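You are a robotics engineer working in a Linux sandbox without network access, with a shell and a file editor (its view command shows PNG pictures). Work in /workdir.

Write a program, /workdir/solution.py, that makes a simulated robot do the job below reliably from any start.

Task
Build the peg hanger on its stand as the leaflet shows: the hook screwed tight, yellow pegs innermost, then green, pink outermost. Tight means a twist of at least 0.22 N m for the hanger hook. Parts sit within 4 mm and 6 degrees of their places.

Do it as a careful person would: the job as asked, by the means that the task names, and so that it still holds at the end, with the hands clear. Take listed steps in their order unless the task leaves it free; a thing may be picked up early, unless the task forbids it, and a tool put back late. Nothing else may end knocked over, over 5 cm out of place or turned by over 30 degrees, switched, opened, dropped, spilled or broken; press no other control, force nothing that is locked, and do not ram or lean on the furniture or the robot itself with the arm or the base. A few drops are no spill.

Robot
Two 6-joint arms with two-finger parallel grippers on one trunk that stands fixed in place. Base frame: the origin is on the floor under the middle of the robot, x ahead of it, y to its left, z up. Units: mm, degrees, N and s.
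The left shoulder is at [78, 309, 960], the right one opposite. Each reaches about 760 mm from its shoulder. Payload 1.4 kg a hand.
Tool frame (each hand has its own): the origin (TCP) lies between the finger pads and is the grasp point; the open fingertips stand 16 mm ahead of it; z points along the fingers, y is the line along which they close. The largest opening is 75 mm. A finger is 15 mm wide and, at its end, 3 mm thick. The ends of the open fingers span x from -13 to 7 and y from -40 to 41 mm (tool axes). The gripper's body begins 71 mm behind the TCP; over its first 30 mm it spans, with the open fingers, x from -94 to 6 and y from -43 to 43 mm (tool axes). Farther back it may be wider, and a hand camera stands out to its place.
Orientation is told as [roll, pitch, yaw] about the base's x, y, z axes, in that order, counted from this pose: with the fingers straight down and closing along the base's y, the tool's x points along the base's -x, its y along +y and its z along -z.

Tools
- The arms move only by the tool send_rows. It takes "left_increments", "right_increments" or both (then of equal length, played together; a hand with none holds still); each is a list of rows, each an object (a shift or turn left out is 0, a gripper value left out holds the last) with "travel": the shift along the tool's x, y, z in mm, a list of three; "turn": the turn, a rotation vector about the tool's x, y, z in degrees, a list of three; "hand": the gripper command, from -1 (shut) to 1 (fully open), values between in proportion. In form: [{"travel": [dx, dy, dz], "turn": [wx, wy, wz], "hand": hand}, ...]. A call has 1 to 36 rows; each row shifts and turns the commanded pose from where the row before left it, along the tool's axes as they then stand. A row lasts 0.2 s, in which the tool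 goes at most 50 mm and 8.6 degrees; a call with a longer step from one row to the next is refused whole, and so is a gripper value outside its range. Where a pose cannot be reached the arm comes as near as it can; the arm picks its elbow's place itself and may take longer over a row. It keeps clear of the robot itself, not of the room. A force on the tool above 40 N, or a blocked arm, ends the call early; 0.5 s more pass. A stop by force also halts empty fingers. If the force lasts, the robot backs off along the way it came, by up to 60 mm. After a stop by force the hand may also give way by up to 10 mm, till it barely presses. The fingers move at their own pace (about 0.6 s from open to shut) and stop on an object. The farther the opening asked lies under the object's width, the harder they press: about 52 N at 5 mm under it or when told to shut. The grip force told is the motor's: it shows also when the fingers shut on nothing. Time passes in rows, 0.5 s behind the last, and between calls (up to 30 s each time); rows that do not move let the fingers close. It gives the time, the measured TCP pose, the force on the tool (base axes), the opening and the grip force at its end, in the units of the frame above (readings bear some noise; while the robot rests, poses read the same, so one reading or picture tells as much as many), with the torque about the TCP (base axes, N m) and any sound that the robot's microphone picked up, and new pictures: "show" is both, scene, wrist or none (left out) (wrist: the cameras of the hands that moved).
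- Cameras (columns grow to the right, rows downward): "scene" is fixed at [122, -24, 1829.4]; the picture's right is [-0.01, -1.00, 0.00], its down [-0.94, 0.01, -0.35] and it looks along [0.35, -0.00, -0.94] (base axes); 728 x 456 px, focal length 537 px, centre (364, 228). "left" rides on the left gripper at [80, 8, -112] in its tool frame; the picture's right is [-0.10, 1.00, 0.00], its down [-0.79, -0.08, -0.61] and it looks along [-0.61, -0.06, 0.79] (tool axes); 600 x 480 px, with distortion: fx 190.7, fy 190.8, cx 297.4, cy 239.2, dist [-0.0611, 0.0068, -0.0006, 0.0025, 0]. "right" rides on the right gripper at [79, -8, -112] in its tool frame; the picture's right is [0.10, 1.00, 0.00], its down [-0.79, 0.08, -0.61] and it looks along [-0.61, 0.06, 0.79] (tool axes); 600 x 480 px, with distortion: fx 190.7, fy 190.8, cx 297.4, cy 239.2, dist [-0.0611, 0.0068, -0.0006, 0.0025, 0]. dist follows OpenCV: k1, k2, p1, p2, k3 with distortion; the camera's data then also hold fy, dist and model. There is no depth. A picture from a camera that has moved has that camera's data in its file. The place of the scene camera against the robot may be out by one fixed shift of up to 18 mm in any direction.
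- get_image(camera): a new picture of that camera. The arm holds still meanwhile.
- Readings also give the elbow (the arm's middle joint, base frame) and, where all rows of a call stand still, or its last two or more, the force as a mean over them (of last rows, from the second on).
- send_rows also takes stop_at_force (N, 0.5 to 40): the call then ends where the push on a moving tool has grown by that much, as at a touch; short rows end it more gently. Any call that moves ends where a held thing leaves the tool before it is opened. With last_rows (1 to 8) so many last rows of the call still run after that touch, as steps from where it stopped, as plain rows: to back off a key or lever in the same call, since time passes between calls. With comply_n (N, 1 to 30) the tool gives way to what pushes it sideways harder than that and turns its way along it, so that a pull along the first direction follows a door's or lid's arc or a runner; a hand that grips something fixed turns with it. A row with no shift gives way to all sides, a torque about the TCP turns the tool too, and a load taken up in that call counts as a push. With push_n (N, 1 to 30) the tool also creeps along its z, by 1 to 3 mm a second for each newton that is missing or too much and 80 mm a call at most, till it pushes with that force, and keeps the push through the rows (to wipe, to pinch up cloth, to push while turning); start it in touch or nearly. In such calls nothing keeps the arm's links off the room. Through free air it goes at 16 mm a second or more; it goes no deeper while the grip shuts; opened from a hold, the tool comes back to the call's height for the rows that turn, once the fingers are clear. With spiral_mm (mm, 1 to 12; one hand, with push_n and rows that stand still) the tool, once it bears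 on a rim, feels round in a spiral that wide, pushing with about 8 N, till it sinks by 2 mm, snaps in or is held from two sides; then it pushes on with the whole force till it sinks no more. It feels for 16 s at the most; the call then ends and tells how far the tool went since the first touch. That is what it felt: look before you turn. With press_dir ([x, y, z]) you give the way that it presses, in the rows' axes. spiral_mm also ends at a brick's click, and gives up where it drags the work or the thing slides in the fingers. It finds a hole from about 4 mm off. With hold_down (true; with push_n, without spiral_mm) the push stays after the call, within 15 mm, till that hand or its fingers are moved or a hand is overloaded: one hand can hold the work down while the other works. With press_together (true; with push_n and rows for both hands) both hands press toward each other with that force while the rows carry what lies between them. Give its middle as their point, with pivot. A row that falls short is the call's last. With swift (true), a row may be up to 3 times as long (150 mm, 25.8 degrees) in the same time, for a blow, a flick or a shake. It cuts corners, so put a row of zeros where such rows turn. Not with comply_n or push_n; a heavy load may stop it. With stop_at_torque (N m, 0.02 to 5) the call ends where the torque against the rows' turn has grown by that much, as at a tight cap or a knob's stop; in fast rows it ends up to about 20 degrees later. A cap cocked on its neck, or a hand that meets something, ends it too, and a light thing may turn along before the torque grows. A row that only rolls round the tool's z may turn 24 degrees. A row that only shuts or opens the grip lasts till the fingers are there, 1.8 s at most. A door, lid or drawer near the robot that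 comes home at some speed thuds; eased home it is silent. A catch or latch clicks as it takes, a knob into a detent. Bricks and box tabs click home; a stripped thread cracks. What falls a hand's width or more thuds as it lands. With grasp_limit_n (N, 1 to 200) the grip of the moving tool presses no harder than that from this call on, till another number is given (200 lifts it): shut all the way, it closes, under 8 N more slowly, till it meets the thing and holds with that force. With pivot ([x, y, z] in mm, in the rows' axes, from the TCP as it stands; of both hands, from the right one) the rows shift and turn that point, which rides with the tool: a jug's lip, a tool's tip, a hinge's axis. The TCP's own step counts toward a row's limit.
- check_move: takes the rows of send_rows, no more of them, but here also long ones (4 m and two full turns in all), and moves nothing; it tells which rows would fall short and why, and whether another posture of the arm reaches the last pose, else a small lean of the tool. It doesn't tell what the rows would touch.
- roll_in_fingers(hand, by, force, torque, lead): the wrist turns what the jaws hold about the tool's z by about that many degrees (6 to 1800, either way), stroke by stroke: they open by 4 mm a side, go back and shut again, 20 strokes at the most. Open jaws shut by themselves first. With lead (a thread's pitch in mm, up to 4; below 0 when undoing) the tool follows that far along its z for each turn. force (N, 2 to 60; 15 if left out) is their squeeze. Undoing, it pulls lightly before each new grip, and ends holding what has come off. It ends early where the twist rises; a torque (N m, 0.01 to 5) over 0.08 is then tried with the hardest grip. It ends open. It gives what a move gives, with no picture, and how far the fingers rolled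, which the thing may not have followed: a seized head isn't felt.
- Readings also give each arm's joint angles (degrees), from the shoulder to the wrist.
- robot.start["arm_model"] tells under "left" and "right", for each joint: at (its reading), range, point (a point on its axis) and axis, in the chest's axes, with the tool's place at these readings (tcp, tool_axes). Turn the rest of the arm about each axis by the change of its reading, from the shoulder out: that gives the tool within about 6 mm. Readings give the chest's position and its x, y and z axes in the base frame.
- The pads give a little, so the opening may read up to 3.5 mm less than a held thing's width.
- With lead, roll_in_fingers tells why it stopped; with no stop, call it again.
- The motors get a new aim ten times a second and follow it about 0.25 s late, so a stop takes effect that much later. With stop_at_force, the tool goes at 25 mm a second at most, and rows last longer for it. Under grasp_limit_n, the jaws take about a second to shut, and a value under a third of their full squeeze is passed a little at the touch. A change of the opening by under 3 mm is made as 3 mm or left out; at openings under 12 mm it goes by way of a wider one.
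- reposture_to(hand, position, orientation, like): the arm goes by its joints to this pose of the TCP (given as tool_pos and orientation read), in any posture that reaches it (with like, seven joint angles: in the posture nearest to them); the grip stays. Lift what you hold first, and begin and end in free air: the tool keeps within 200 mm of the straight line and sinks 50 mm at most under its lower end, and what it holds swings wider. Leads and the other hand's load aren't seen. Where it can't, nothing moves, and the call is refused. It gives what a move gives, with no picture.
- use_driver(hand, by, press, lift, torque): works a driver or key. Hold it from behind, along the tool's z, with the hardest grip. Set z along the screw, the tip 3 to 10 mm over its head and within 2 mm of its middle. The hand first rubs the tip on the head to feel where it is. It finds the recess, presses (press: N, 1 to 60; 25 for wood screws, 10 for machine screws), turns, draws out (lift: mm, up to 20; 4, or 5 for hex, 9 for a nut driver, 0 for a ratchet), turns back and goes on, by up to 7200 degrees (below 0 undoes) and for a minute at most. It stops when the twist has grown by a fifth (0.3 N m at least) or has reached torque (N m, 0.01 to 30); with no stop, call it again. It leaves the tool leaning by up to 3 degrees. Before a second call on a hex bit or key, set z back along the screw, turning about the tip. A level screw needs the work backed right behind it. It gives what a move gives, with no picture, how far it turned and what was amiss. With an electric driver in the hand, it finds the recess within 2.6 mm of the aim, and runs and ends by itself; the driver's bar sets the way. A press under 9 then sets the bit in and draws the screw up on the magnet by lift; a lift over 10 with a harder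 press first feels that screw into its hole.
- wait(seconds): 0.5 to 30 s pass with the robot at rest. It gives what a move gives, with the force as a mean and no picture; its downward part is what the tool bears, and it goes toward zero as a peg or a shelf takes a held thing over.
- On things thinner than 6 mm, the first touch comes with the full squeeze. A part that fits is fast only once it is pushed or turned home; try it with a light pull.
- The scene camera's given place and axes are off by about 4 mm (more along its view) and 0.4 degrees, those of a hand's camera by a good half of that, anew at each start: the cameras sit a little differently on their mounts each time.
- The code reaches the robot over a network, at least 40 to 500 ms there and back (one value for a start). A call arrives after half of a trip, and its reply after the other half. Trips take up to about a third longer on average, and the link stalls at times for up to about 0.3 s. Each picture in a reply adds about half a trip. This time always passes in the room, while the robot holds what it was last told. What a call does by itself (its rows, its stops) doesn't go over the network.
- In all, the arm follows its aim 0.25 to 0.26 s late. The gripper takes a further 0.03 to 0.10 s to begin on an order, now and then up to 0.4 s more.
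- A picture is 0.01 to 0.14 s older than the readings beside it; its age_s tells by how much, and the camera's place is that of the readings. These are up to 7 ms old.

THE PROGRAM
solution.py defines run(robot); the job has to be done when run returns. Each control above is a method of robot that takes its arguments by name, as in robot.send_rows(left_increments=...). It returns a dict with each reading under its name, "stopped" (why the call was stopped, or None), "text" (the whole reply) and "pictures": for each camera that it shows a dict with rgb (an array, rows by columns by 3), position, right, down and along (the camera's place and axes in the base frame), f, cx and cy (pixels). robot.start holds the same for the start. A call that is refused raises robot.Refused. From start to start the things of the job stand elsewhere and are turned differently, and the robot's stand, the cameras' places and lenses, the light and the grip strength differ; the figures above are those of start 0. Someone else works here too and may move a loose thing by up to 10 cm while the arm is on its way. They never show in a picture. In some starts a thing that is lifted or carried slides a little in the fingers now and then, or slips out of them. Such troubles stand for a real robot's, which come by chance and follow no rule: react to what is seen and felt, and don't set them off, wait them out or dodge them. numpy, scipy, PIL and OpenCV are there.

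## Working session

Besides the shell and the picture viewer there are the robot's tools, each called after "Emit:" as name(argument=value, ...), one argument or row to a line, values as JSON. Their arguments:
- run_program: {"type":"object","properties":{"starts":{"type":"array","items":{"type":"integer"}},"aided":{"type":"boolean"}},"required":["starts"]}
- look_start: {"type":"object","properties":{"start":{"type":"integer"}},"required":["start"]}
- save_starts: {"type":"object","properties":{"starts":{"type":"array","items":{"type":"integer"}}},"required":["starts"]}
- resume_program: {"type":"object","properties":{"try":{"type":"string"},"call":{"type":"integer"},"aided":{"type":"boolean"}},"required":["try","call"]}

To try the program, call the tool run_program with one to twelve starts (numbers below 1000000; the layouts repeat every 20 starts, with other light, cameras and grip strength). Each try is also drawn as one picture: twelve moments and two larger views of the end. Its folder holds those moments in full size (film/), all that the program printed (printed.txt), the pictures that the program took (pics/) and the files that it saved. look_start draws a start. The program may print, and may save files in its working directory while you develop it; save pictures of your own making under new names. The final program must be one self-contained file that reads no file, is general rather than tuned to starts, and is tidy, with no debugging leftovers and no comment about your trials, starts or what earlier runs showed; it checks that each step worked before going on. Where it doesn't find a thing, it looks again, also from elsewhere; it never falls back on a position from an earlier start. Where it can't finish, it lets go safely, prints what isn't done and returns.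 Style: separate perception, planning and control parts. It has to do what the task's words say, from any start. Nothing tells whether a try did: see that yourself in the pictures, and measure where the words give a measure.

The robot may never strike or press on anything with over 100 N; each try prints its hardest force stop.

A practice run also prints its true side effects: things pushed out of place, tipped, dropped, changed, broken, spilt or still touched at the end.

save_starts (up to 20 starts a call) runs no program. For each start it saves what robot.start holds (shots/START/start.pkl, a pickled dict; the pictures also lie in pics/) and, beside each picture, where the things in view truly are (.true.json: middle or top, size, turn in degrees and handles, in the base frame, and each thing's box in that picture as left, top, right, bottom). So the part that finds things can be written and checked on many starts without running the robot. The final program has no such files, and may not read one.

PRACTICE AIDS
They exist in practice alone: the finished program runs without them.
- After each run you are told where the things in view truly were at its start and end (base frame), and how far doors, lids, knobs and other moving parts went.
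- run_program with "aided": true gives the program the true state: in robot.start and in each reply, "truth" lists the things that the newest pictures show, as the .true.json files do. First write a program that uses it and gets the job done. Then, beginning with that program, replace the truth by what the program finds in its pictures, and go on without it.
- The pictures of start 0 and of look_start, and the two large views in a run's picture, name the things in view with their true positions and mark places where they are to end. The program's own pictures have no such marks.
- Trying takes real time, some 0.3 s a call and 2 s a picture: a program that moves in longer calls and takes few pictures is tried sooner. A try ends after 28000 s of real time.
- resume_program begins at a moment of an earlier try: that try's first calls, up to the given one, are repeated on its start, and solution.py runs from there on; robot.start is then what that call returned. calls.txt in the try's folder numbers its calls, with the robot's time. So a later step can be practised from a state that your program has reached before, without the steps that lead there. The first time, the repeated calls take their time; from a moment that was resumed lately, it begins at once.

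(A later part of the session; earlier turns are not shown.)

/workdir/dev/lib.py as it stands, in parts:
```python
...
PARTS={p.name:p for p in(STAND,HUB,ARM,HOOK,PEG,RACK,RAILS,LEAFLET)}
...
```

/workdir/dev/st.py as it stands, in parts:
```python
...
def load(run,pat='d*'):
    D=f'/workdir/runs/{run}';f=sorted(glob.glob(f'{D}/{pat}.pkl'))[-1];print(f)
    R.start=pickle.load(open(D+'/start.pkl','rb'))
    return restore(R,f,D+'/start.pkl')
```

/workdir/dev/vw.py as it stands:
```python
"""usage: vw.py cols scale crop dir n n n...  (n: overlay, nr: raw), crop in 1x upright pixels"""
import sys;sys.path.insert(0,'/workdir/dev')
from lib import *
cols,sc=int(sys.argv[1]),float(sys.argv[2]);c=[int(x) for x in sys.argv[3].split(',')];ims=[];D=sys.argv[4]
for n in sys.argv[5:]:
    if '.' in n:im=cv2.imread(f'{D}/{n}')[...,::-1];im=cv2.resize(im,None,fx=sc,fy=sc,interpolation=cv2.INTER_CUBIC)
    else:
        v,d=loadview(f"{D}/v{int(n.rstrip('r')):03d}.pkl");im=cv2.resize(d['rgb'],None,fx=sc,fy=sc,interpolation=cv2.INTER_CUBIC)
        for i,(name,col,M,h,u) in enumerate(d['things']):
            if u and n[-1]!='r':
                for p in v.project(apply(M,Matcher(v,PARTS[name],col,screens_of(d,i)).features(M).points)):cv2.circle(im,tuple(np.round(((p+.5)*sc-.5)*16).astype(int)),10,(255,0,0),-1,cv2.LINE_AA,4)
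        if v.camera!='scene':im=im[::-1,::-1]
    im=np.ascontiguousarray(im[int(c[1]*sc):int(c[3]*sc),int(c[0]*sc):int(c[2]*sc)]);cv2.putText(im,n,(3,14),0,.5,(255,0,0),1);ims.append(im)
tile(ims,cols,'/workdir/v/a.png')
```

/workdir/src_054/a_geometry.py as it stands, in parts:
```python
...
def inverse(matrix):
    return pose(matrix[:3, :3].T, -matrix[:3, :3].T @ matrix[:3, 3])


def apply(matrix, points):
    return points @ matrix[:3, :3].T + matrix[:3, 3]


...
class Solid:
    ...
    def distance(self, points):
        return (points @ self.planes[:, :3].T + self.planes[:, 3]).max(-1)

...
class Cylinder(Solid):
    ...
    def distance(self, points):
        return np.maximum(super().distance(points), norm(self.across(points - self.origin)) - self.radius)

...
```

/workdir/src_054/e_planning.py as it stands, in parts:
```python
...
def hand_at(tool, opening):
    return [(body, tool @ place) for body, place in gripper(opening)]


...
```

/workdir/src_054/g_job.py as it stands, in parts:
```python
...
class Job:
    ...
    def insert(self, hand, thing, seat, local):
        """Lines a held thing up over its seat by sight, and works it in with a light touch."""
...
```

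```bash
cd /workdir && awk '/\[289\] SETBACK/{n++} n>=1' runs/054_start199/log.txt | grep -E "PLAN|SETBACK|FOUND|shut|grip|sink|hover|PLACED|JUDGE|TEXT" | cut -c1-170 | sed -n '1,62p'
```

```text
[289] SETBACK stopped in row 28 (left hand): the held thing left the tool; the commanded pose is now the measured one
[302] FOUND blue arm [ 443.99 -121.75  760.54] [-0.03  0.01  1.  ] -14.00 
[302] PLAN blue arm right -1.70 19.70 [ 443.99 -121.75  760.54] [596.69  59.69 862.34] True [ 0.47  0.44 -0.76]
[314] SETBACK the blue arm has moved
[318] PLAN blue arm left -5.32 29.80 [408.74 189.12 776.73] [400.     0.   759.77] False [ 0.15  0.15 -0.98]
[349] shut 28.80 29.80
[353] grip [-1.03 -0.18  0.01  0.12  0.28  0.82]
[376] PLACED blue arm [ 1.15 -0.63  0.85  0.19 -0.08 -0.04]
[376] PLAN blue arm right -1.39 19.70 [401.15  -0.63 760.62] [596.24  59.79 862.31] True [ 0.47  0.44 -0.76]
[406] shut 19.10 19.70
[410] grip [-0.59  0.42 -1.13 -0.49 -0.67 -0.39]
[427] hover [-1.87 -1.69 22.79] [-2.6   1.96 -0.35]
[430] hover [-0.87 -1.5  30.61] [-0.04  0.32 -0.66]
[434] sink 0 [-0.62  0.19 13.86] [-0.15  0.53 -0.16] [-0.08  0.15 -0.22 -0.21  0.01  0.12]
[438] sink 0 [-0.52  0.4   1.26] [ 0.37 -0.08 -0.14] [ 0.34  0.28 -1.16 -0.75  0.39  0.01]
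[446] PLACED blue arm [ 1.26  0.59 -1.75 -1.25  3.07  0.44]
[446] JUDGE blue arm [-0.33 -0.9   1.89] 1.85 True
[446] PLAN blue arm right -6.34 19.70 [ 447.41 -123.37  750.26] [ 360.   -320.    759.77] False [-0.   -0.12 -0.99]
[467] shut 19.00 19.70
[470] grip [ 0.18  0.22 -0.42  0.69  0.6   0.29]
[492] PLACED blue arm [-0.68 -1.65 -6.31  7.35  0.38 -0.73]
[492] PLAN blue arm right -2.27 19.70 [ 359.32 -321.65  753.46] [472.58 -62.47 863.59] True [ 0.29  0.29 -0.91]
[522] shut 18.80 19.70
[525] grip [-1.33 -0.45  1.83  0.31  0.04 -0.27]
[542] hover [-1.35  1.53 26.6 ] [-0.16 -0.07 -0.18]
[545] hover [ 1.86  0.15 27.25] [ 0.08  0.38 -0.26]
[552] hover [ 1.28  2.24 27.  ] [ 0.14 -0.07  0.14]
[559] hover [ 2.5   2.56 26.28] [-0.21  0.47 -0.22]
[563] sink 0 [ 3.13  0.64 11.16] [-0.37  0.79 -0.2 ] [-0.05  0.07 -0.04 -0.04 -0.07 -0.07]
[567] sink 0 [ 2.05 -0.21  1.05] [-0.    0.12 -0.27] [ 0.1   0.07  0.23 -0.18  0.1  -0.01]
[572] TEXT right ['heard: thud']
[575] SETBACK the blue arm did not stay where it was put
[588] FOUND blue arm [464.49 -76.61 759.23] [-0.09 -0.04  1.  ] -139.60 
[588] PLAN blue arm right -2.36 19.70 [464.49 -76.61 759.23] [472.4  -62.6  862.92] True [ 0.45  0.45 -0.77]
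[612] shut 18.90 19.70
[616] grip [ 0.47 -0.18  0.26 -1.06 -0.15  0.43]
[628] hover [ 2.28 -0.9  26.09] [0.16 0.38 0.1 ]
[632] hover [ 1.18  1.96 27.78] [-0.24  0.36 -0.2 ]
[636] hover [-0.23 -0.04 27.48] [0.03 0.32 0.05]
[640] sink 0 [4.56 1.27 7.56] [-0.4   0.9  -0.25] [ 0.27  0.18  0.75 -0.31  0.37  0.  ]
[644] sink 0 [0.24 1.08 1.47] [-0.06  0.16 -0.24] [ 0.39  0.01  0.57 -0.19  0.3   0.14]
[652] SETBACK the blue arm did not stay where it was put
[665] FOUND blue arm [469.57 -78.02 744.17] [-0.08  0.06 -1.  ] -141.84 
[665] FOUND blue arm [469.7  -77.96 743.96] [-0.09  0.06 -0.99] -141.66 
[717] SETBACK no way to bring the blue arm to its place
[728] FOUND blue arm [468.03 -78.34 758.58] [-0.06 -0.03  1.  ] -142.34 
[774] SETBACK no way to bring the blue arm to its place
[774] PLAN blue arm right -2.77 29.80 [468.71 -78.55 757.08] [472.64 -62.32 863.01] True [ 0.34  0.35 -0.87]
[814] shut 28.80 29.80
[817] grip [-0.44 -0.49 -1.93  0.72  0.04  0.39]
[830] hover [-0.05  1.11 25.69] [ 0.19  0.28 -0.17]
[834] sink 0 [ 3.07 -1.02  9.74] [-0.03  0.55 -0.32] [ 0.23  0.06  0.46 -0.21  0.21  0.07]
[838] sink 0 [-0.11  1.87  1.27] [ 0.4  -0.09 -0.14] [ 0.11  0.13  0.28 -0.17  0.08  0.02]
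[846] FOUND blue arm [459.87 -76.99 746.46] [-0.11  0.02 -0.99] -136.61 
[846] SETBACK the blue arm did not stay where it was put
[861] FOUND blue arm [458.29 -77.74 760.22] [-0.09 -0.03  1.  ] -136.18 
[907] SETBACK no way to bring the blue arm to its place
[907] PLAN blue arm right -2.33 19.70 [459.1  -78.05 757.01] [472.92 -62.31 863.11] True [ 0.49  0.49 -0.72]
[947] shut 19.00 19.70
[950] grip [-0.18 -0.92 -0.71  1.17  0.36  0.7 ]
[963] hover [ 0.81  1.55 26.27] [ 0.35  0.11 -0.3 ]
[970] hover [ 1.85  0.81 26.09] [ 0.17  0.41 -0.25]
```

```bash
cd /workdir && grep -E "see #(49|5[0-6]) " runs/054_start188/log.txt | cut -c1-170; ls runs/054_start188/v*.pkl | tail -1; python3 dev/vw.py 3 1.5 130,130,470,400 runs/054_start188 49 50 52 53 54 70
```

```text
   see #49 | stand 0.93/0.3/27 1.2 X1 | arm 0.79/1.0/158 0.4 X1 | hub -
   see #50 | stand 0.94/0.3/26 1.0 X0 | arm 0.76/1.0/155 0.3 X0 | hub -
   see #51 | stand 0.89/0.4/47 0.8 X3 | arm 0.81/0.6/119 1.4 X1
   see #52 | stand 0.86/0.2/75 1.6 X1 | hub 0.86/0.7/171 1.0 X4 | arm 0.82/0.9/422 2.3 X6 | arm 0.78/0.9/357 1.8 X7 | arm 0.74/0.6/67 1.3 X358
   see #53 | stand 0.88/0.3/119 1.5 X14 | hub 0.83/0.8/191 0.7 X4 | arm 0.84/0.8/389 1.2 X11 | arm 0.83/0.9/377 0.2 X9 | arm 0.79/0.6/60 3.0 X4
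   see #54 | stand 0.85/0.3/131 1.1 X11 | hub 0.85/0.8/192 0.8 X4 | arm 0.89/0.8/370 0.8 X5 | arm 0.87/0.9/380 0.2 X3 | arm 0.57/0.6/52 2.8 X4
   see #55 | stand 0.84/0.3/134 1.3 X13 | hub 0.89/0.8/189 0.6 X2 | arm 0.90/0.8/369 0.7 X3 | arm 0.78/0.9/382 1.0 X2 | arm 0.64/0.4/45 0.6 X0
   see #56 | stand 0.88/0.3/131 1.6 X11 | hub 0.91/0.8/192 0.5 X1 | arm 0.88/0.8/371 0.7 X1 | arm 0.87/0.9/380 0.4 X2 | arm 0.48/0.3/39 1.0 X1
runs/054_start188/v071.pkl
```

View /workdir/v/a.png

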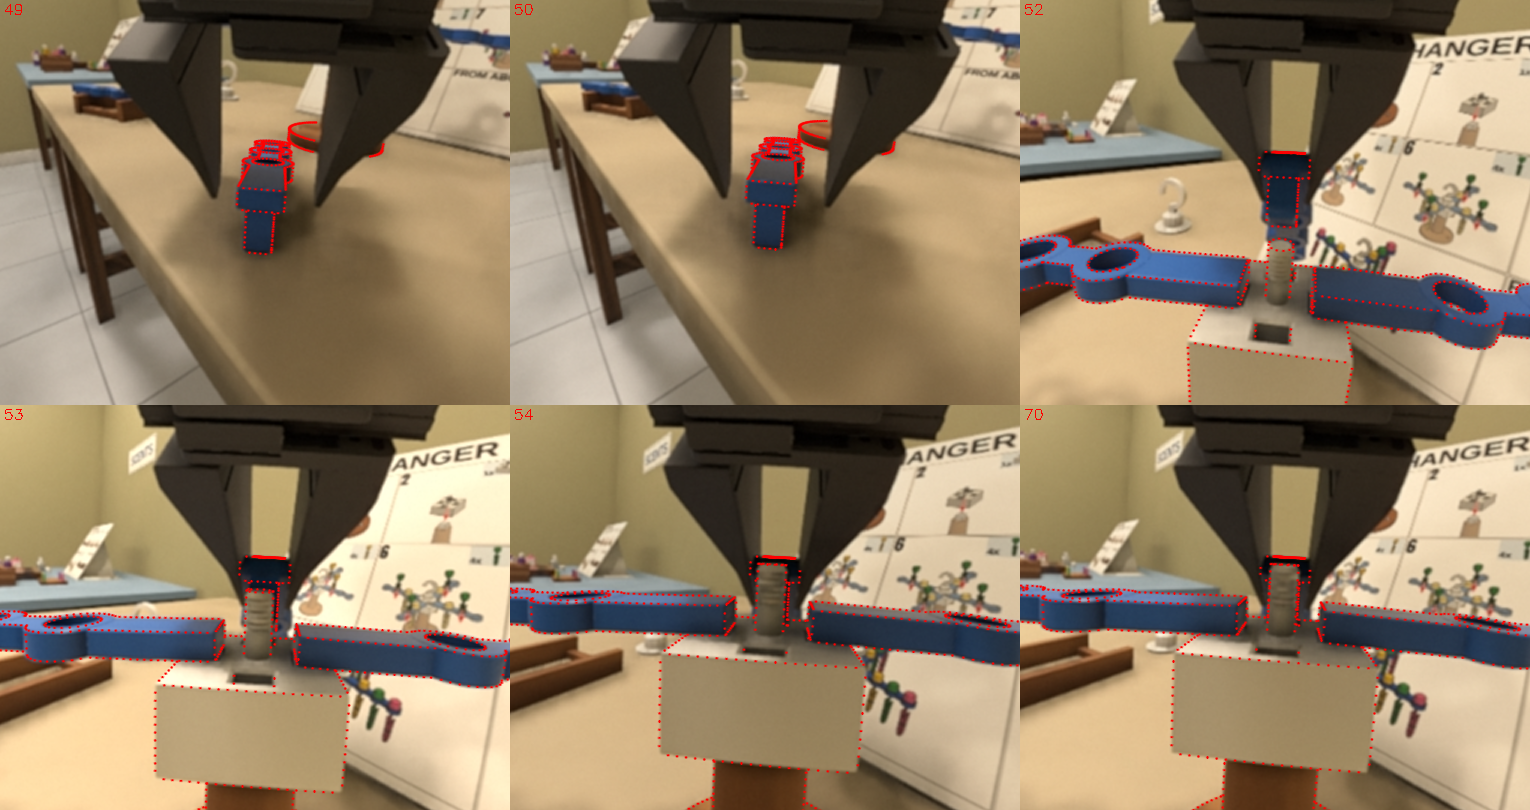

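```bash
cd /workdir && cat > /tmp/g.py <<'EOF'
import sys;sys.path.insert(0,'/workdir/dev')
from lib import *
import pickle
np.set_printoptions(suppress=True,precision=2,linewidth=150)
D=sys.argv[1];side=sys.argv[2]
for n in sys.argv[3:]:
    d=pickle.load(open(f'{D}/v{int(n):03d}.pkl','rb'));T,o=d['tools'][side]
    H=[t for t in d['things'] if t[3]]
    print(n,'cam',d['pose'][:3,3],'tool',T[:3,3],'z',T[:3,2],'open',o,'grip',(inverse(H[0][2])@T)[:3,3] if H else '',(inverse(H[0][2])@T)[:3,2] if H else '')
    for name,col,M,h,u in d['things']:
        if not h and name in('hub','arm','stand'):
            c=apply(M,PARTS[name].body.cloud);g=[b.distance(apply(inverse(p),c)).min() for b,p in hand_at(T,o)]
            if min(g)<15:print('    ',name,M[:3,3],np.round(g,1))
EOF
python3 /tmp/g.py runs/054_start188 right 50 51 52 53 54 70 71; python3 /tmp/g.py runs/051_start168 right $(awk '/PLAN blue arm right/{n++} n==1' runs/051_start168/log.txt | grep -oE "#[0-9]+" | tr -d '#' | sed -n '5,8p')
```

```text
50 cam [ 279.13 -169.26  815.95] tool [363.69 -78.77 766.33] z [ 0.38  0.37 -0.85] open 49.0 grip  
     arm [401.57 -39.74 760.69] [12.8 11.2 51.6 91.6]
51 cam [ 266.76 -179.58  860.15] tool [350.81 -89.34 809.24] z [ 0.37  0.37 -0.85] open 19.2 grip [-54.48   0.32  -2.29] [ 0.65  0.   -0.76]
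52 cam [470.06 -71.51 928.03] tool [557.99  23.56 895.89] z [ 0.45  0.46 -0.77] open 18.9 grip [-52.93  -0.08 -10.07] [ 0.76  0.02 -0.65]
53 cam [470.54 -72.11 889.83] tool [561.66  24.6  877.8 ] z [ 0.52  0.54 -0.66] open 18.9 grip [-53.98  -0.12 -10.15] [ 0.76  0.01 -0.65]
     hub [536.27   1.09 825.25] [14.6 14.6 37.8 76.5]
54 cam [473.35 -69.87 880.27] tool [563.46  27.86 868.85] z [ 0.52  0.55 -0.65] open 18.9 grip [-54.98   0.01 -10.12] [ 0.76  0.02 -0.65]
     hub [536.51   1.08 825.45] [ 9.8  9.8 29.1 67.3]
70 cam [472.74 -69.17 881.38] tool [562.68  28.49 868.83] z [ 0.52  0.54 -0.66] open 18.9 grip [-55.77   0.11  -9.93] [ 0.76  0.01 -0.64]
     hub [536.5    1.02 825.51] [ 9.6  9.6 29.6 68. ]
71 cam [473.09 -69.16 880.7 ] tool [562.98  28.59 868.61] z [ 0.53  0.54 -0.66] open 18.9 grip [-55.77   0.15  -9.93] [ 0.76  0.01 -0.64]
     hub [536.45   1.08 825.51] [ 9.5  9.6 29.1 67.5]
53 cam [476.36 -74.45 929.66] tool [563.35  22.27 897.91] z [ 0.48  0.45 -0.76] open 19.0 grip [-53.2    0.35  -2.78] [ 0.65 -0.   -0.76]
54 cam [474.39 -72.82 918.03] tool [561.51  23.69 886.03] z [ 0.47  0.45 -0.76] open 19.0 grip [-53.11   0.38  -2.85] [ 0.65 -0.   -0.76]
55 cam [474.61 -73.97 901.88] tool [560.96  22.79 868.56] z [ 0.46  0.45 -0.77] open 19.0 grip [-52.97   0.36  -2.87] [ 0.65 -0.   -0.76]
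     hub [537.61  -1.19 825.38] [ 9.7  9.8 35.4 75.4]
56 cam [475.82 -72.87 894.54] tool [562.34  23.65 860.99] z [ 0.46  0.45 -0.77] open 19.0 grip [-52.94   0.34  -2.83] [ 0.65 -0.   -0.76]
     hub [537.98  -1.02 825.57] [ 5.7  5.8 29.1 69.1]
     arm [600.1  -63.53 861.29] [11.2 22.9 33.5 73.5]
     arm [476.08  62.74 861.06] [22.5 11.3 33.9 73.9]
```

```bash
cd /workdir && ls && wc -l src/*.py && ls runs | tail -30 && cat dev/sb.sh
```

```text
bak
dev
log.txt
pics
runs
shots
solution.py
solution_042.py
solution_046.py
solution_051.py
src
src_025
src_026
src_027
src_028
src_029
src_030
src_031
src_032
src_033
src_041
src_042
src_044pre
src_046
src_050
src_054
src_bak1
start0
v
   317 src/a_geometry.py
   134 src/b_parts.py
   392 src/c_perception.py
   430 src/d_world.py
   403 src/e_planning.py
   186 src/f_control.py
   672 src/g_job.py
  2534 total
051_start175
051_start176
051_start177
051_start178
051_start179
052_start180
052_start181
052_start182
052_start183
052_start184
052_start185
052_start186
052_start187
052_start27451
052_start4388
052_start603316
052_start9609
053_start179
054_start188
054_start189
054_start190
054_start191
054_start192
054_start193
054_start194
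054_start195
054_start196
054_start197
054_start199
054_start201
for d in runs/$1_*; do echo "== $d $(tail -1 $d/log.txt | cut -c1-20) $(cat $d/printed.txt | head -2 | tr '\n' ' ')"; grep -E "SETBACK|FIND|FOUND|JUDGE.*False|Traceback|thud|crack" $d/log.txt | cut -c1-130 | head -${2:-12}; done
```

```bash
cd /workdir && cat src/g_job.py
```

```text
# ======================================================================================
# The job
# ======================================================================================

PARKED = np.array([-55.0, 5, 95, 80, 90, 0])
QUARTERS, ALL_ROUND = range(0, 360, 90), range(0, 360, 15)
# Where a hand goes to look, told for the left one: x, y, z, heading and tilt.
FIRST_LOOKOUTS = ((370, 250, 960, 0, 35), (450, 330, 930, -50, 30), (400, 110, 910, -15, 40))
MORE_LOOKOUTS = ((560, 300, 930, -10, 40), (520, 170, 1000, -20, 15), (430, 30, 1000, -45, 10), (430, 420, 930, 25, 30))
# The same, from the foot of the stand.
HANGER_LOOKOUTS = ((-110, 40, 200, -10, 35), (-10, 130, 200, -65, 35))
# The torque read includes the joints' friction, so the hook is pulled well past the 0.22 N m that make it tight.
SNUG, TIGHT, AMPLY_TIGHT = 0.2, 0.35, 0.48
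# How far the hub can turn either way on its tenon, and how far an arm may point amiss: at its outer peg, a degree is 2.6 mm.
HUB_PLAY, ASKEW = 1.9, 1.0
# A peg so far from the middle of a ring cannot be in it.
BESIDE_RING = 13.0


def peg_seat(base, x, y, z):
    return Seat(base, [at(x, y, z + PEG_HEAD, yaw) for yaw in ALL_ROUND], PEG_LENGTH - PEG_HEAD, -PEG_LENGTH * Z, doubt=8)


@contextlib.contextmanager
def noting_snags(carry, place):
    """Notes the arm's posture with the thing at this place, and drops the note if the work there goes well."""
    carry.limb.snags.append(carry.limb.rough_joints(place @ carry.grasp.tool))
    yield
    carry.limb.snags.pop()


@dataclass
class Step:
    """One step of the job: how to tell that it is done, how to work on it, and how many goes it may take."""
    name: str
    done: callable
    work: callable
    goes: int


class Job:
    def __init__(self, robot):
        self.robot, self.world = robot, World(robot.start)
        self.planner = Planner(self.world)
        self.hands = {side: Hand(robot, self.world, side) for side in self.world.limbs}
        new = self.world.new
        self.leaflet, self.rack, self.stand = new(LEAFLET, "white"), new(RACK, "wood"), new(STAND, "wood", loose=False)
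        self.hub, self.hook, self.rails = new(HUB, "white"), new(HOOK, "white"), new(RAILS, "wood")
        self.arms = [new(ARM, "blue") for _ in range(4)]
        self.pegs = {colour: [new(PEG, colour) for _ in range(4)] for colour in PEG_COLOURS}
        self.holes = [peg_seat(self.rack, x, y, RACK_TOP) for x, y in RACK_HOLES]
        self.tenon = Seat(self.stand, [at(z=POST_TOP, yaw=yaw) for yaw in QUARTERS], TENON_TOP - POST_TOP, np.zeros(3))
        self.sockets = [Seat(self.hub, [at(yaw=yaw) @ at(SOCKET - TONGUE, 0, HUB_TOP + ARM_THICK)],
                             -TONGUE_END - ARM_THICK, np.array([TONGUE, 0, TONGUE_END])) for yaw in QUARTERS]
        self.stud = Seat(self.hub, [at(z=STUD_TOP - 1.5, yaw=yaw) for yaw in ALL_ROUND], 1.5, np.zeros(3), screw=70)
        self.rings = {colour: [peg_seat(arm, x, 0, 0) for arm in self.arms] for colour, x in zip(PEG_COLOURS, RINGS)}
        self.outer_rings = self.rings[PEG_COLOURS[-1]]
        self.surveyed = self.inspected = self.tight = False
        self.screwed, self.dragged, self.square = 0.0, [], None
        self.latest, self.fumbles, self.absences = None, 0, 0

    # ---- The leaflet's steps

    def steps(self):
        def mounting(name, things, seats, spare=()):
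            locked = not spare and self.screwed > 150
            return Step(name, lambda: locked or all(map(self.world.filled, seats)), lambda: self.mount(things, seats, spare),
                        10 + 5 * len(seats))

        yield Step("find the parts", lambda: self.surveyed, self.survey, 4)
        yield mounting("put the hub on the stand", [self.hub], [self.tenon])
        yield mounting("put the arms into the hub", self.arms, self.sockets)
        yield Step("check the arms", lambda: self.inspected or self.hook.holder or self.screwed, self.inspect, 8)
        yield mounting("put the hook on the hub", [self.hook], [self.stud])
        yield Step("screw the hook tight", lambda: self.tight, self.tighten, 10)
        for colour, pegs in self.pegs.items():
            yield mounting(f"hang the {colour} pegs", pegs, self.rings[colour], self.holes)
        yield Step("check the hanger", lambda: self.inspected, self.inspect, 14)
        yield Step("set the hanger square", lambda: self.tight and not self.crooked(), self.true_up, 6)

    def open_steps(self):
        return [step for step in self.steps() if not step.done()]

    def build(self):
        """Works on the first open step, and after a setback gets clear and goes on, until all is done or one will not go."""
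        goes, trouble = collections.Counter(), None
        for step in iter(lambda: next(iter(self.open_steps()), None), None):
            goes[step.name] += 1
            if goes[step.name] > step.goes or isinstance(trouble, Ruin):
                print(f"Cannot {step.name}: {trouble or 'it does not come right'}.")
                break
            DUMP(f"{step.name.replace(' ', '_')}_{goes[step.name]}")
            trouble = self.attempt(step.work)
        for _ in range(4):
            if not self.attempt(self.finish):
                break
        for step in self.open_steps():
            print("Not done:", step.name)

    def attempt(self, work):
        """Does some work and gives the setback that it met, if any; a refused call or a failed sum counts as one."""
        try:
            self.recover()
            work()
        except Exception as setback:
            LOG("SETBACK", setback)
            return setback

    def finish(self):
        for thing in self.things_held():
            self.lay_aside(self.hands[thing.holder.side], thing)
        for hand in self.hands.values():
            self.park(hand)

    def next_seat(self, seats, things):
        """The seat to fill next: opposite a filled one, to keep the hanger level, or else the farthest."""
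        world = self.world
        supply = np.mean([world.pose(thing)[:3, 3] for thing in things if thing.place is not None], axis=0)

        def urgency(seat):
            spot = apply(world.pose(seat.base), seat.poses[0][:3, 3])
            opposite = seats[(seats.index(seat) + 2) % len(seats)]
            return world.occupant(seat) is not None, world.filled(opposite), spot[0] + 0.3 * norm(spot - supply)

        return max((seat for seat in seats if not world.filled(seat)), key=urgency)

    def mount(self, things, seats, spare):
        """Carries one of the things to the next seat or, where no single grasp will do, a stage nearer to it."""
        world = self.world
        carry, held = None, next((thing for thing in self.things_held()), None)
        if not held:
            self.find(things)
            if all(map(world.filled, seats)):
                return
        seat = self.next_seat(seats, things)
        if not held and world.occupant(seat) and not self.inspected:
            return self.inspect()
        if not held:
            free = [world.occupant(seat)] if world.occupant(seat) else [thing for thing in things if thing.seat not in seats]
            carry = self.plan(free, seat, spare)
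            with noting_snags(carry, world.pinched(carry.thing)):
                self.pick(carry)
            held = carry.thing
        if not carry or not self.still_possible(carry):
            carry = self.plan([held], seat, spare, Grasp(inverse(world.grip(held)), held.holder.opening + 1, 1.3))
        with noting_snags(carry, carry.goal.pose):
            self.place(carry)

    def things_held(self):
        return [thing for thing in self.world.things if thing.holder]

    def plan(self, things, seat, stopovers, grip=None):
        carry = self.planner.plan(things, seat, [other for other in stopovers if not self.world.occupant(other)], grip)
        if carry is None:
            if not grip:
                self.seek_anew(things)
            raise Setback(f"no way to bring the {things[0]} to its place")
        LOG("PLAN", carry.thing, carry.limb.side, carry.score, carry.grasp.width, self.world.pose(carry.thing)[:3, 3], carry.goal.pose[:3, 3], carry.goal.seat is seat, (carry.goal.pose @ carry.grasp.tool)[:3, 2])
        return carry

    def still_possible(self, carry):
        """Whether the thing sits in the fingers about as planned."""
        grip = self.world.grip(carry.thing)
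        slip = between(carry.grasp.tool, inverse(grip))
        LOG("grip", slip)
        return norm(slip[:3]) < 4 and norm(slip[3:]) < 5 and np.isfinite(
            ease(carry.limb, (carry.goal.pose @ inverse(grip))[None], carry.goal.depth)[0])

    def recover(self):
        """Gets both hands into free air; a thing that has given trouble time and again is laid aside."""
        for hand in self.hands.values():
            held = self.world.held_by(hand.limb)
            if held and hand.limb.opening < 3:
                self.world.forget(held)
            elif held and held.part is PEG and hand.refuge is not None:
                self.leave_threaded(held)
            held = self.world.held_by(hand.limb)
            if hand.refuge is not None:
                if not held:
                    hand.fingers(min(FULL_OPENING, max(hand.limb.opening + 10, 30)))
                hand.withdraw()
            self.fumbles += bool(held)
            if held and self.fumbles > 2:
                self.lay_aside(hand, held)

    def leave_threaded(self, peg):
        """Gives a held peg up to a ring or hole that it is deep in: drawn back, its handles would catch under the rim."""
        world = self.world
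        for seat in self.holes + sum(self.rings.values(), []):
            if seat.base.place is not None and not world.occupant(seat):
                miss, place = world.misfit(peg, seat)[0], world.pose(peg)
                if norm(miss[:2]) < BESIDE_RING and -10 < miss[2] < 22:
                    world.put(peg, at(*place[:3, 3] - miss, yaw_of(place)), spread(1.5, 3), world.locate(seat.base))
                    peg.seat, self.inspected = seat, False
                    return

    # ---- The hook

    def tighten(self):
        """Screws the hook down by quarter turns, with a new grip for each."""
        world, hand = self.world, self.hands["left"]
        for stroke in range(32):
            hook = world.pose(self.hook)
            upright = at(*hook[:3, 3], yaw_of(hook))
            grasp = max(TURNING_GRASPS, key=lambda grasp: free_turn(hand.limb, upright @ grasp.tool, hook[:3, 3]))
            tool = upright @ grasp.tool
            refuge = shifted(tool, 1.4 * way_in(tool))
            if not stroke:
                self.go(hand, refuge, FULL_OPENING)
                self.look_at_hanger(hand, self.hook)
            hand.refuge = hand.limb.joints_for(refuge)
            hand.glide(tool, 12 if stroke else 8, calming=7)
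            hand.correct()
            for attempt in range(3):
                seen = self.look_at_hanger(hand, self.hook)[self.hook]
                tool = pose(upright[:3, :3], world.pose(self.hook)[:3, 3]) @ grasp.tool
                LOG("hook", self.screwed, (inverse(world.pose(self.hub)) @ world.pose(self.hook))[:3, 3], between(hand.tool(), tool), yaw_of(world.pose(self.hub)))
                if norm(between(hand.tool(), tool)[:3]) < 2.2 + 0.5 * attempt:
                    break
                hand.settle(tool, 1.5, 2, tries=2)
            if not hand.grasp(grasp.width):
                if seen is False and self.screwed < 360:
                    self.screwed = 0.0
                    self.lose(self.hook, "has come off the hub")
                raise Setback("the hook was missed by the fingers")
            self.stroke(hand, grasp)
            hand.relax()
            hand.fingers(FULL_OPENING)
            if self.tight:
                return self.retire(hand, self.hook)
        raise Setback("the hook does not come tight")

    def stroke(self, hand, grasp):
        """Turns the hook as far as the arm can swing, or until it is tight; it drags the hub to the end of its play."""
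        world, before = self.world, hand.tool()
        self.dragged.append(world.pose(self.hub))
        centre = world.pose(self.hook)[:3, 3]
        height = apply(inverse(world.pose(self.hub)), centre)[2]
        try:
            hand.turn(centre, -np.clip(free_turn(hand.limb, before, centre) - 12, 2, 95), 2.5, SNUG)
        except Resistance:
            hub = world.pose(self.hub)
            self.square = hub @ at(yaw=HUB_PLAY + np.median([yaw_of(inverse(hub) @ other) for other in self.dragged]))
            self.tight = self.pull_tight(hand, centre)
        finally:
            angle = -between(before, hand.tool())[5]
            self.screwed += angle
            hub = world.locate(self.hub)
            local = at(z=max(HOOK_HOME, height - THREAD_PITCH * angle / 360),
                       yaw=yaw_of(inverse(hub[0]) @ hand.tool() @ inverse(grasp.tool)))
            world.put(self.hook, hub[0] @ local, (0.5, 0.5, 0.7, 0.7, 0.7, 3), hub)
            self.hook.seat = self.stud
            LOG("stroke", angle, hand.reply[hand.side + "_torque"], hand.reply[hand.side + "_ft_force"])

    def pull_tight(self, hand, centre):
        """Turns on by small steps while the torque rises; False if it does not, or the arm can go no farther."""
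        torques = []
        while len(torques) < 14 and free_turn(hand.limb, hand.tool(), centre) > 3:
            hand.turn(centre, -2, 0)
            torques.append(hand.reply[hand.side + "_torque"][2])
            LOG("pull", torques[-1], hand.limb.opening)
            if min(torques[-2:]) > TIGHT and (torques[-1] > AMPLY_TIGHT or sum(np.greater(torques, TIGHT)) > 4):
                return True
        return False

    # ---- Squaring up

    def askew(self):
        """By how many degrees each arm points amiss."""
        return {arm: yaw_of(inverse(self.square @ arm.seat.poses[0]) @ self.world.pose(arm)) for arm in self.arms if arm.seat}

    def crooked(self):
        """The arms to set right: those that are out of line with the rest, or else all of a hanger that is turned."""
        askew = self.askew()
        middle = np.median(list(askew.values()))
        odd = [arm for arm in askew if abs(askew[arm] - middle) > ASKEW]
        return odd or [arm for arm in askew if max(map(abs, askew.values())) > ASKEW]

    def true_up(self):
        """Takes hold of the outer peg of a crooked arm where it hangs, to straighten the hanger with it."""
        LOG("TRUE UP", list(self.askew().values()))
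        carry = self.planner.handle([self.world.occupant(ring) for ring in self.outer_rings if ring.base in self.crooked()])
        if carry is None:
            raise Setback("no way to take hold of the hanger")
        ring = carry.thing.seat
        with noting_snags(carry, self.world.pose(carry.thing)):
            self.take_hold(carry)
            self.straighten(self.hands[carry.limb.side], carry.thing, ring)
            self.let_go(carry, ring)

    def straighten(self, hand, peg, ring):
< truncated lines 294-367 >
...def survey(self):
        world = self.world
        self.search(self.scene())
        for hand in self.hands.values():
            hand.sweep([PARKED])
        self.search(self.scene())
        for view in self.tour(FIRST_LOOKOUTS):
            world.calibrate(view)
            self.search(view)
        self.find([self.stand, self.rack, self.hub, self.hook, *self.arms, *itertools.chain(*self.pegs.values())])
        self.study_stand(self.hands["left"])
        middle = np.mean([world.pose(arm)[:3, 3] for arm in self.arms], axis=0)
        world.put(self.rails, at(*middle[:2], TABLE, yaw_of(world.pose(self.arms[0]))), RESTING, world.locate(self.arms[0]))
        self.surveyed = True

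    def study_stand(self, hand):
        for index, heading in enumerate((-20, -55)):
            self.go(hand, lookout(hand.limb, self.world.pose(self.stand)[:3, 3] + (TENON_TOP + 35) * Z, heading, 35), FULL_OPENING)
            view = hand.view()
            if not self.world.measure(view, self.stand, KNOCK):
                raise Setback("the stand is not where it seemed")
            if not index:
                self.world.square_up(view, self.stand)
            LOG("STAND", self.world.pose(self.stand)[:3, 3], yaw_of(self.world.pose(self.stand)))

    def inspect(self):
        """Looks at the hanger from all sides; a part that no picture shows in its place counts as lost."""
        world, parts = self.world, self.hanger()
        looks = [self.look_at_hanger(hand, *parts) for hand in self.visits(HANGER_LOOKOUTS, world.pose(self.stand)[:3, 3])]
        for part in parts:
            verdicts = [seen[part] for seen in looks]
            LOG("INSPECT", part, verdicts)
            if part.part is PEG or not self.screwed:
                if False in verdicts and True not in verdicts:
                    self.lose(part, "is no longer in its place")
                if world.stack(part) == [part]:
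                    world.judge(part)
        self.inspected = True

    def find(self, things):
        """Looks for those things whose place is unknown, from above and then with each hand."""
        if all(thing.place is not None for thing in things):
            return
        LOG("FIND", [str(thing) for thing in things if thing.place is None])
        for view in itertools.chain([self.overview()], self.tour(MORE_LOOKOUTS), self.tour(FIRST_LOOKOUTS)):
            self.search(view, fallen=True)
            if all(thing.place is not None for thing in things):
                return
        raise Setback(f"the {next(thing for thing in things if thing.place is None)} is nowhere to be seen")

    def seek_anew(self, things):
        """Looks over the whole table again, and trusts nothing that was seen of those things that lie loose."""
        for thing in things:
            if not thing.seat:
                self.world.forget(thing)
        for view in itertools.chain([self.overview()], self.tour(FIRST_LOOKOUTS)):
            self.search(view, fallen=True)

    def look(self, hand, *things, passing=()):
        """Takes a hand's picture, seeks the stand and these things in it, and measures some others in passing."""
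        self.latest, sought = hand.view(), (self.stand, *things)
        things = dict.fromkeys(thing for thing in (*sought, *passing) if thing and thing.place is not None)
        return {thing: self.world.measure(self.latest, thing, KNOCK if thing in sought else None) for thing in things}

    def look_at_hanger(self, hand, *things):
        """The same for the hanger, which sits loosely on the stand and may have rocked, as may its arms."""
        frame = [thing for thing in self.hanger() if thing.part in (HUB, ARM)]
        for thing in frame:
            if thing is self.hub:
                self.world.jostle(thing, (0.1, 0.1, 0.1, 0.7, 0.7, 1))
            else:
                self.world.jostle(thing, (0.05, 0.05, 0.05, 0.1, 0.1, 0.4), TONGUE * X)
        if self.tight:
            self.world.align(self.hub, self.square, HUB_PLAY)
        seen = self.look(hand, *things, passing=frame[::-1])
        verdicts = [seen[thing] for thing in frame]
        self.absences = self.absences + 1 if self.screwed and False in verdicts and True not in verdicts else 0
        if self.absences:
            raise (Ruin if self.absences > 2 else Setback)("the hanger is not on its stand")
        return seen

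    def look_at_seat(self, hand, seat, thing=None):
        """The same for a seat and the thing in it, or for a thing on the table."""
        if seat and seat not in self.holes:
            return self.look_at_hanger(hand, seat.base, thing)
        return self.look(hand, seat.base if seat else thing, passing=[thing] + self.nearby(thing) if thing else ())

    def lose(self, thing, why):
        """Forgets where a thing was, hunts the latest picture for it, and breaks off the step."""
        self.world.forget(thing)
        self.search(self.latest, fallen=True)
        raise Setback(f"the {thing} {why}")

    def nearby(self, thing, count=2):
        place = self.world.pose(thing)[:3, 3]
        others = [other for other in self.world.known(thing, self.leaflet, self.rails) if not other.holder]
        return sorted(others, key=lambda other: norm(self.world.pose(other)[:3, 3] - place))[:count]

    def hanger(self):
        """The parts that are on the stand, the hub first."""
        return self.world.stack(self.stand)[1:]

    # ---- Moving

    def go(self, hand, tool, opening=None):
        for other in self.hands.values():
            if other is not hand:
                self.park(other)
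        self.travel(hand, hand.limb.joints_for(tool), opening)

    def travel(self, hand, joints, opening=None):
        waypoints = self.planner.route(hand.limb, joints, opening)
        if waypoints is None:
            raise Setback("no clear way")
        hand.sweep(waypoints, opening)

    def park(self, hand):
        if np.abs(hand.target - PARKED).max() > 3:
            self.travel(hand, PARKED)

    @staticmethod
    def standoff(tool, thing):
        """Where an empty hand waits before it takes the thing at this pose, and after it lets go."""
        return shifted(tool, way_in(tool) * (1 if thing.part in (PEG, ARM) else 1.4))

    def retire(self, hand, thing):
        hand.refuge = hand.limb.joints_for(self.standoff(hand.tool(), thing))
        hand.withdraw()

    def pick(self, carry):
        hand, thing, seat = self.hands[carry.limb.side], carry.thing, carry.thing.seat
        place = self.take_hold(carry)
        if seat and thing.part is PEG:
            self.draw(hand, thing, place)
        hand.withdraw()
        self.check_grip(hand, thing)

    def take_hold(self, carry):
        """Lines the fingers up on a thing by sight and shuts them; gives the pose that the thing had."""
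        world, hand, thing, grasp = self.world, self.hands[carry.limb.side], carry.thing, carry.grasp
        planned, seat = world.pinched(thing) @ grasp.tool, thing.seat
        away = way_out(seat.depth if seat else 0, planned)
        self.go(hand, self.standoff(planned, thing), self.planner.opening(thing, grasp))
        hand.refuge = hand.target
        for attempt in range(5):
            seen = self.look_at_seat(hand, seat, thing)[thing]
            if not attempt and (seen is False or not (seen or seat)):
                self.lose(thing, "is not where it was")
            goal = world.pinched(thing) @ grasp.tool
            if seat and thing.part is PEG:
                goal = pose(planned[:3, :3], goal[:3, 3])
            moved, miss = between(planned, goal), between(hand.tool(), goal)
            LOG("pick", miss, moved)
            if seen is False or norm(moved[:3]) > (14 if attempt else 8) or norm(moved[3:]) > 8:
                raise Setback(f"the {thing} has moved")
            if not attempt:
                hand.settle(shifted(goal, 5 * Z), 4, 4, tries=1)
            elif norm(miss[:2]) > 1.5 + 0.3 * attempt or abs(miss[2]) > 1 + 0.3 * attempt:
                hand.settle(goal, 1.8, 1.5)
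            else:
                break
        if not hand.grasp(grasp.width):
            self.lose(thing, "was missed by the fingers")
        self.fumbles = 0
        place, tool = world.pinched(thing), hand.tool()
        centred = shifted(place, tool[:3, 1] * (tool[:3, 1] @ (tool[:3, 3] - (place @ grasp.tool)[:3, 3])))
        world.put(thing, centred, spread(1.2, 2), world.locate(thing), hand.limb)
        hand.refuge = hand.limb.joints_for(shifted(tool, place[:3, 3] - centred[:3, 3] + away))
        return place

    def draw(self, hand, peg, home):
        """Eases a peg's handles up into its hole; off the middle, they catch under the rim."""
        def lacking(rise):
            return apply(home, (rise - PEG_HANDLES) * Z) - apply(self.world.pose(peg), -PEG_HANDLES * Z)

        for attempt in range(6):
            hand.glide(shifted(hand.tool(), lacking(12)), 3, calming=4)
            hand.correct()
            LOG("draw", attempt, lacking(12))
            hand.glide(shifted(hand.tool(), lacking(28)), 0.7, calming=3, wobble=1.2 + 0.6 * attempt)
            LOG("draw", attempt, lacking(28), hand.reply[hand.side + "_ft_force"])
            if lacking(23)[2] < 0:
                return
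        raise Setback(f"the {peg} does not come out")

    def check_grip(self, hand, thing, seat=None, shift=SLIP):
        self.look_at_seat(hand, seat)
        seen = self.world.measure(self.latest, thing, shift)
        if hand.limb.opening < 3 or seen is False and shift is SLIP:
            raise Setback(f"the {thing} is not in the fingers as it should be")

    def place(self, carry):
        world, hand, thing, seat = self.world, self.hands[carry.limb.side], carry.thing, carry.goal.seat
        if seat:
            local = min(seat.poses, key=lambda local: norm(between(world.pose(seat.base) @ local, carry.goal.pose)))
            self.insert(hand, thing, seat, local)
            if seat.base in self.arms:
                self.straighten(hand, thing, seat)
        else:
            self.set_down(hand, thing, carry.goal.pose)
        self.let_go(carry, seat)

    def let_go(self, carry, seat):
        """Leaves a thing in its seat, the hook after a first turn, or on the table, and sees that it stays."""
        world, hand, thing = self.world, self.hands[carry.limb.side], carry.thing
        place, jacobian = world.locate(thing)
        world.put(thing, place, spread(1.2, 2), (place, jacobian))
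        thing.seat, self.inspected = seat, False
        if seat is self.stud:
            self.screwed, self.dragged = 0.0, []
            self.stroke(hand, carry.grasp)
        hand.relax()
        hand.fingers(self.planner.opening(thing, carry.grasp))
        if thing in self.hanger():
            world.jostle(self.hub, (0.3, 0.3, 0.2, 1.5, 1.5, 1))
        self.retire(hand, thing)
        if self.look_at_seat(hand, seat, thing)[thing] is False:
            self.lose(thing, "did not stay where it was put")
        LOG("PLACED", thing, between(carry.goal.pose, world.pose(thing)))
        if seat:
            world.judge(thing)

    def set_down(self, hand, thing, goal):
        tool = goal @ inverse(self.world.grip(thing))
        self.go(hand, shifted(tool, 0.7 * way_out(0, tool)))
        hand.refuge = hand.target
        self.check_grip(hand, thing)
        hand.glide(shifted(goal, -2 * Z) @ inverse(self.world.grip(thing)), 4, 1)

    def lay_aside(self, hand, thing):
        """Lets a held thing down on a free part of the table, where it has to be found anew."""
        tool = self.planner.resting_place(hand.limb, thing)
        self.go(hand, shifted(tool, way_in(tool)))
        hand.refuge = hand.target
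        hand.glide(tool)
        self.world.forget(thing)
        hand.fingers(FULL_OPENING)
        hand.withdraw()

    def insert(self, hand, thing, seat, local):
        """Lines a held thing up over its seat by sight, and works it in with a light touch."""
        world, peg = self.world, thing.part is PEG

        def home():
            return world.pose(seat.base) @ local

        def tool_for(place, rise, probe=np.zeros(6)):
            return place @ nudge(at(*seat.tip + rise * Z), probe) @ at(*-seat.tip) @ inverse(world.grip(thing))

        def tip_miss():
            return apply(inverse(home()) @ world.pose(thing), seat.tip) - seat.tip

        def astray():
            """Whether the thing has slid off the seat's mouth."""
            at_mouth = seat.tip + max(0, seat.depth - tip_miss()[2]) * Z
            return norm((apply(inverse(home()) @ world.pose(thing), at_mouth) - seat.tip)[:2]) > (BESIDE_RING if peg else seat.doubt + 0.8)

        def hover(slack):
            for attempt in range(4):
                hand.settle(tool_for(home(), seat.depth + 8), slack, 3.5, apply(home(), seat.tip + (seat.depth + 8) * Z), 2)
                self.check_grip(hand, thing, seat)
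                LOG("hover", tip_miss(), between(home(), world.pose(thing))[3:])
                if norm(tip_miss()[:2]) < slack + 0.3 * attempt:
                    break
            return home()

        def sink(aim, rise, stride, probes):
            """Goes down until the tip is no higher than this; where it is held up, goes on with the next probe.

            A ring gives way to a peg, so a peg keeps to its first aim.
            """
            for stall, probe in enumerate(probes):
                before = np.inf
                while tip_miss()[2] < before - 2:
                    before = tip_miss()[2]
                    tool = tool_for(aim if peg else home(), max(rise, before - stride), probe)
                    hand.glide(tool, stride / 6, (not peg) + stall / 2, 5)
                    self.check_grip(hand, thing, seat, PIVOT)
                    LOG("sink", stall, tip_miss(), between(home(), world.pose(thing))[3:], between(aim, home()))
                    if astray():
                        return False
                    if tip_miss()[2] < rise + (4 if peg else 2.5):
                        return True
            return False

        bearings = rot(np.outer(137 * np.arange(10), Z)) @ X
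        spiral = [np.r_[0.6 * np.sqrt(n) * bearing, 0, 0, (0, 0, 2, -2)[n % 4] * (1 + n // 4)] for n, bearing in enumerate(bearings)]
        rocking = (np.r_[tip_miss()[:2], 0, 2.2 * bearing] for bearing in bearings)
        self.go(hand, tool_for(home(), seat.depth + 18))
        hand.refuge = hand.target
        self.check_grip(hand, thing, seat)
        for first in range(0, len(spiral), 2):
            aim = hover({PEG: 2.2, HOOK: 1}.get(thing.part, 1.5))
            if sink(aim, max(seat.depth - (9 if peg else 6), 0), 20 if peg else 16, spiral[first:first + 2]):
                if sink(aim, 0, 14 + seat.depth / 3.5, spiral[:6 if peg else 1]) or not peg and sink(aim, 0, 5, rocking):
                    return
                break
        raise Setback(f"the {thing} does not go in")


def run(robot):
    Job(robot).build()


def DUMP(*arguments):
    pass
```

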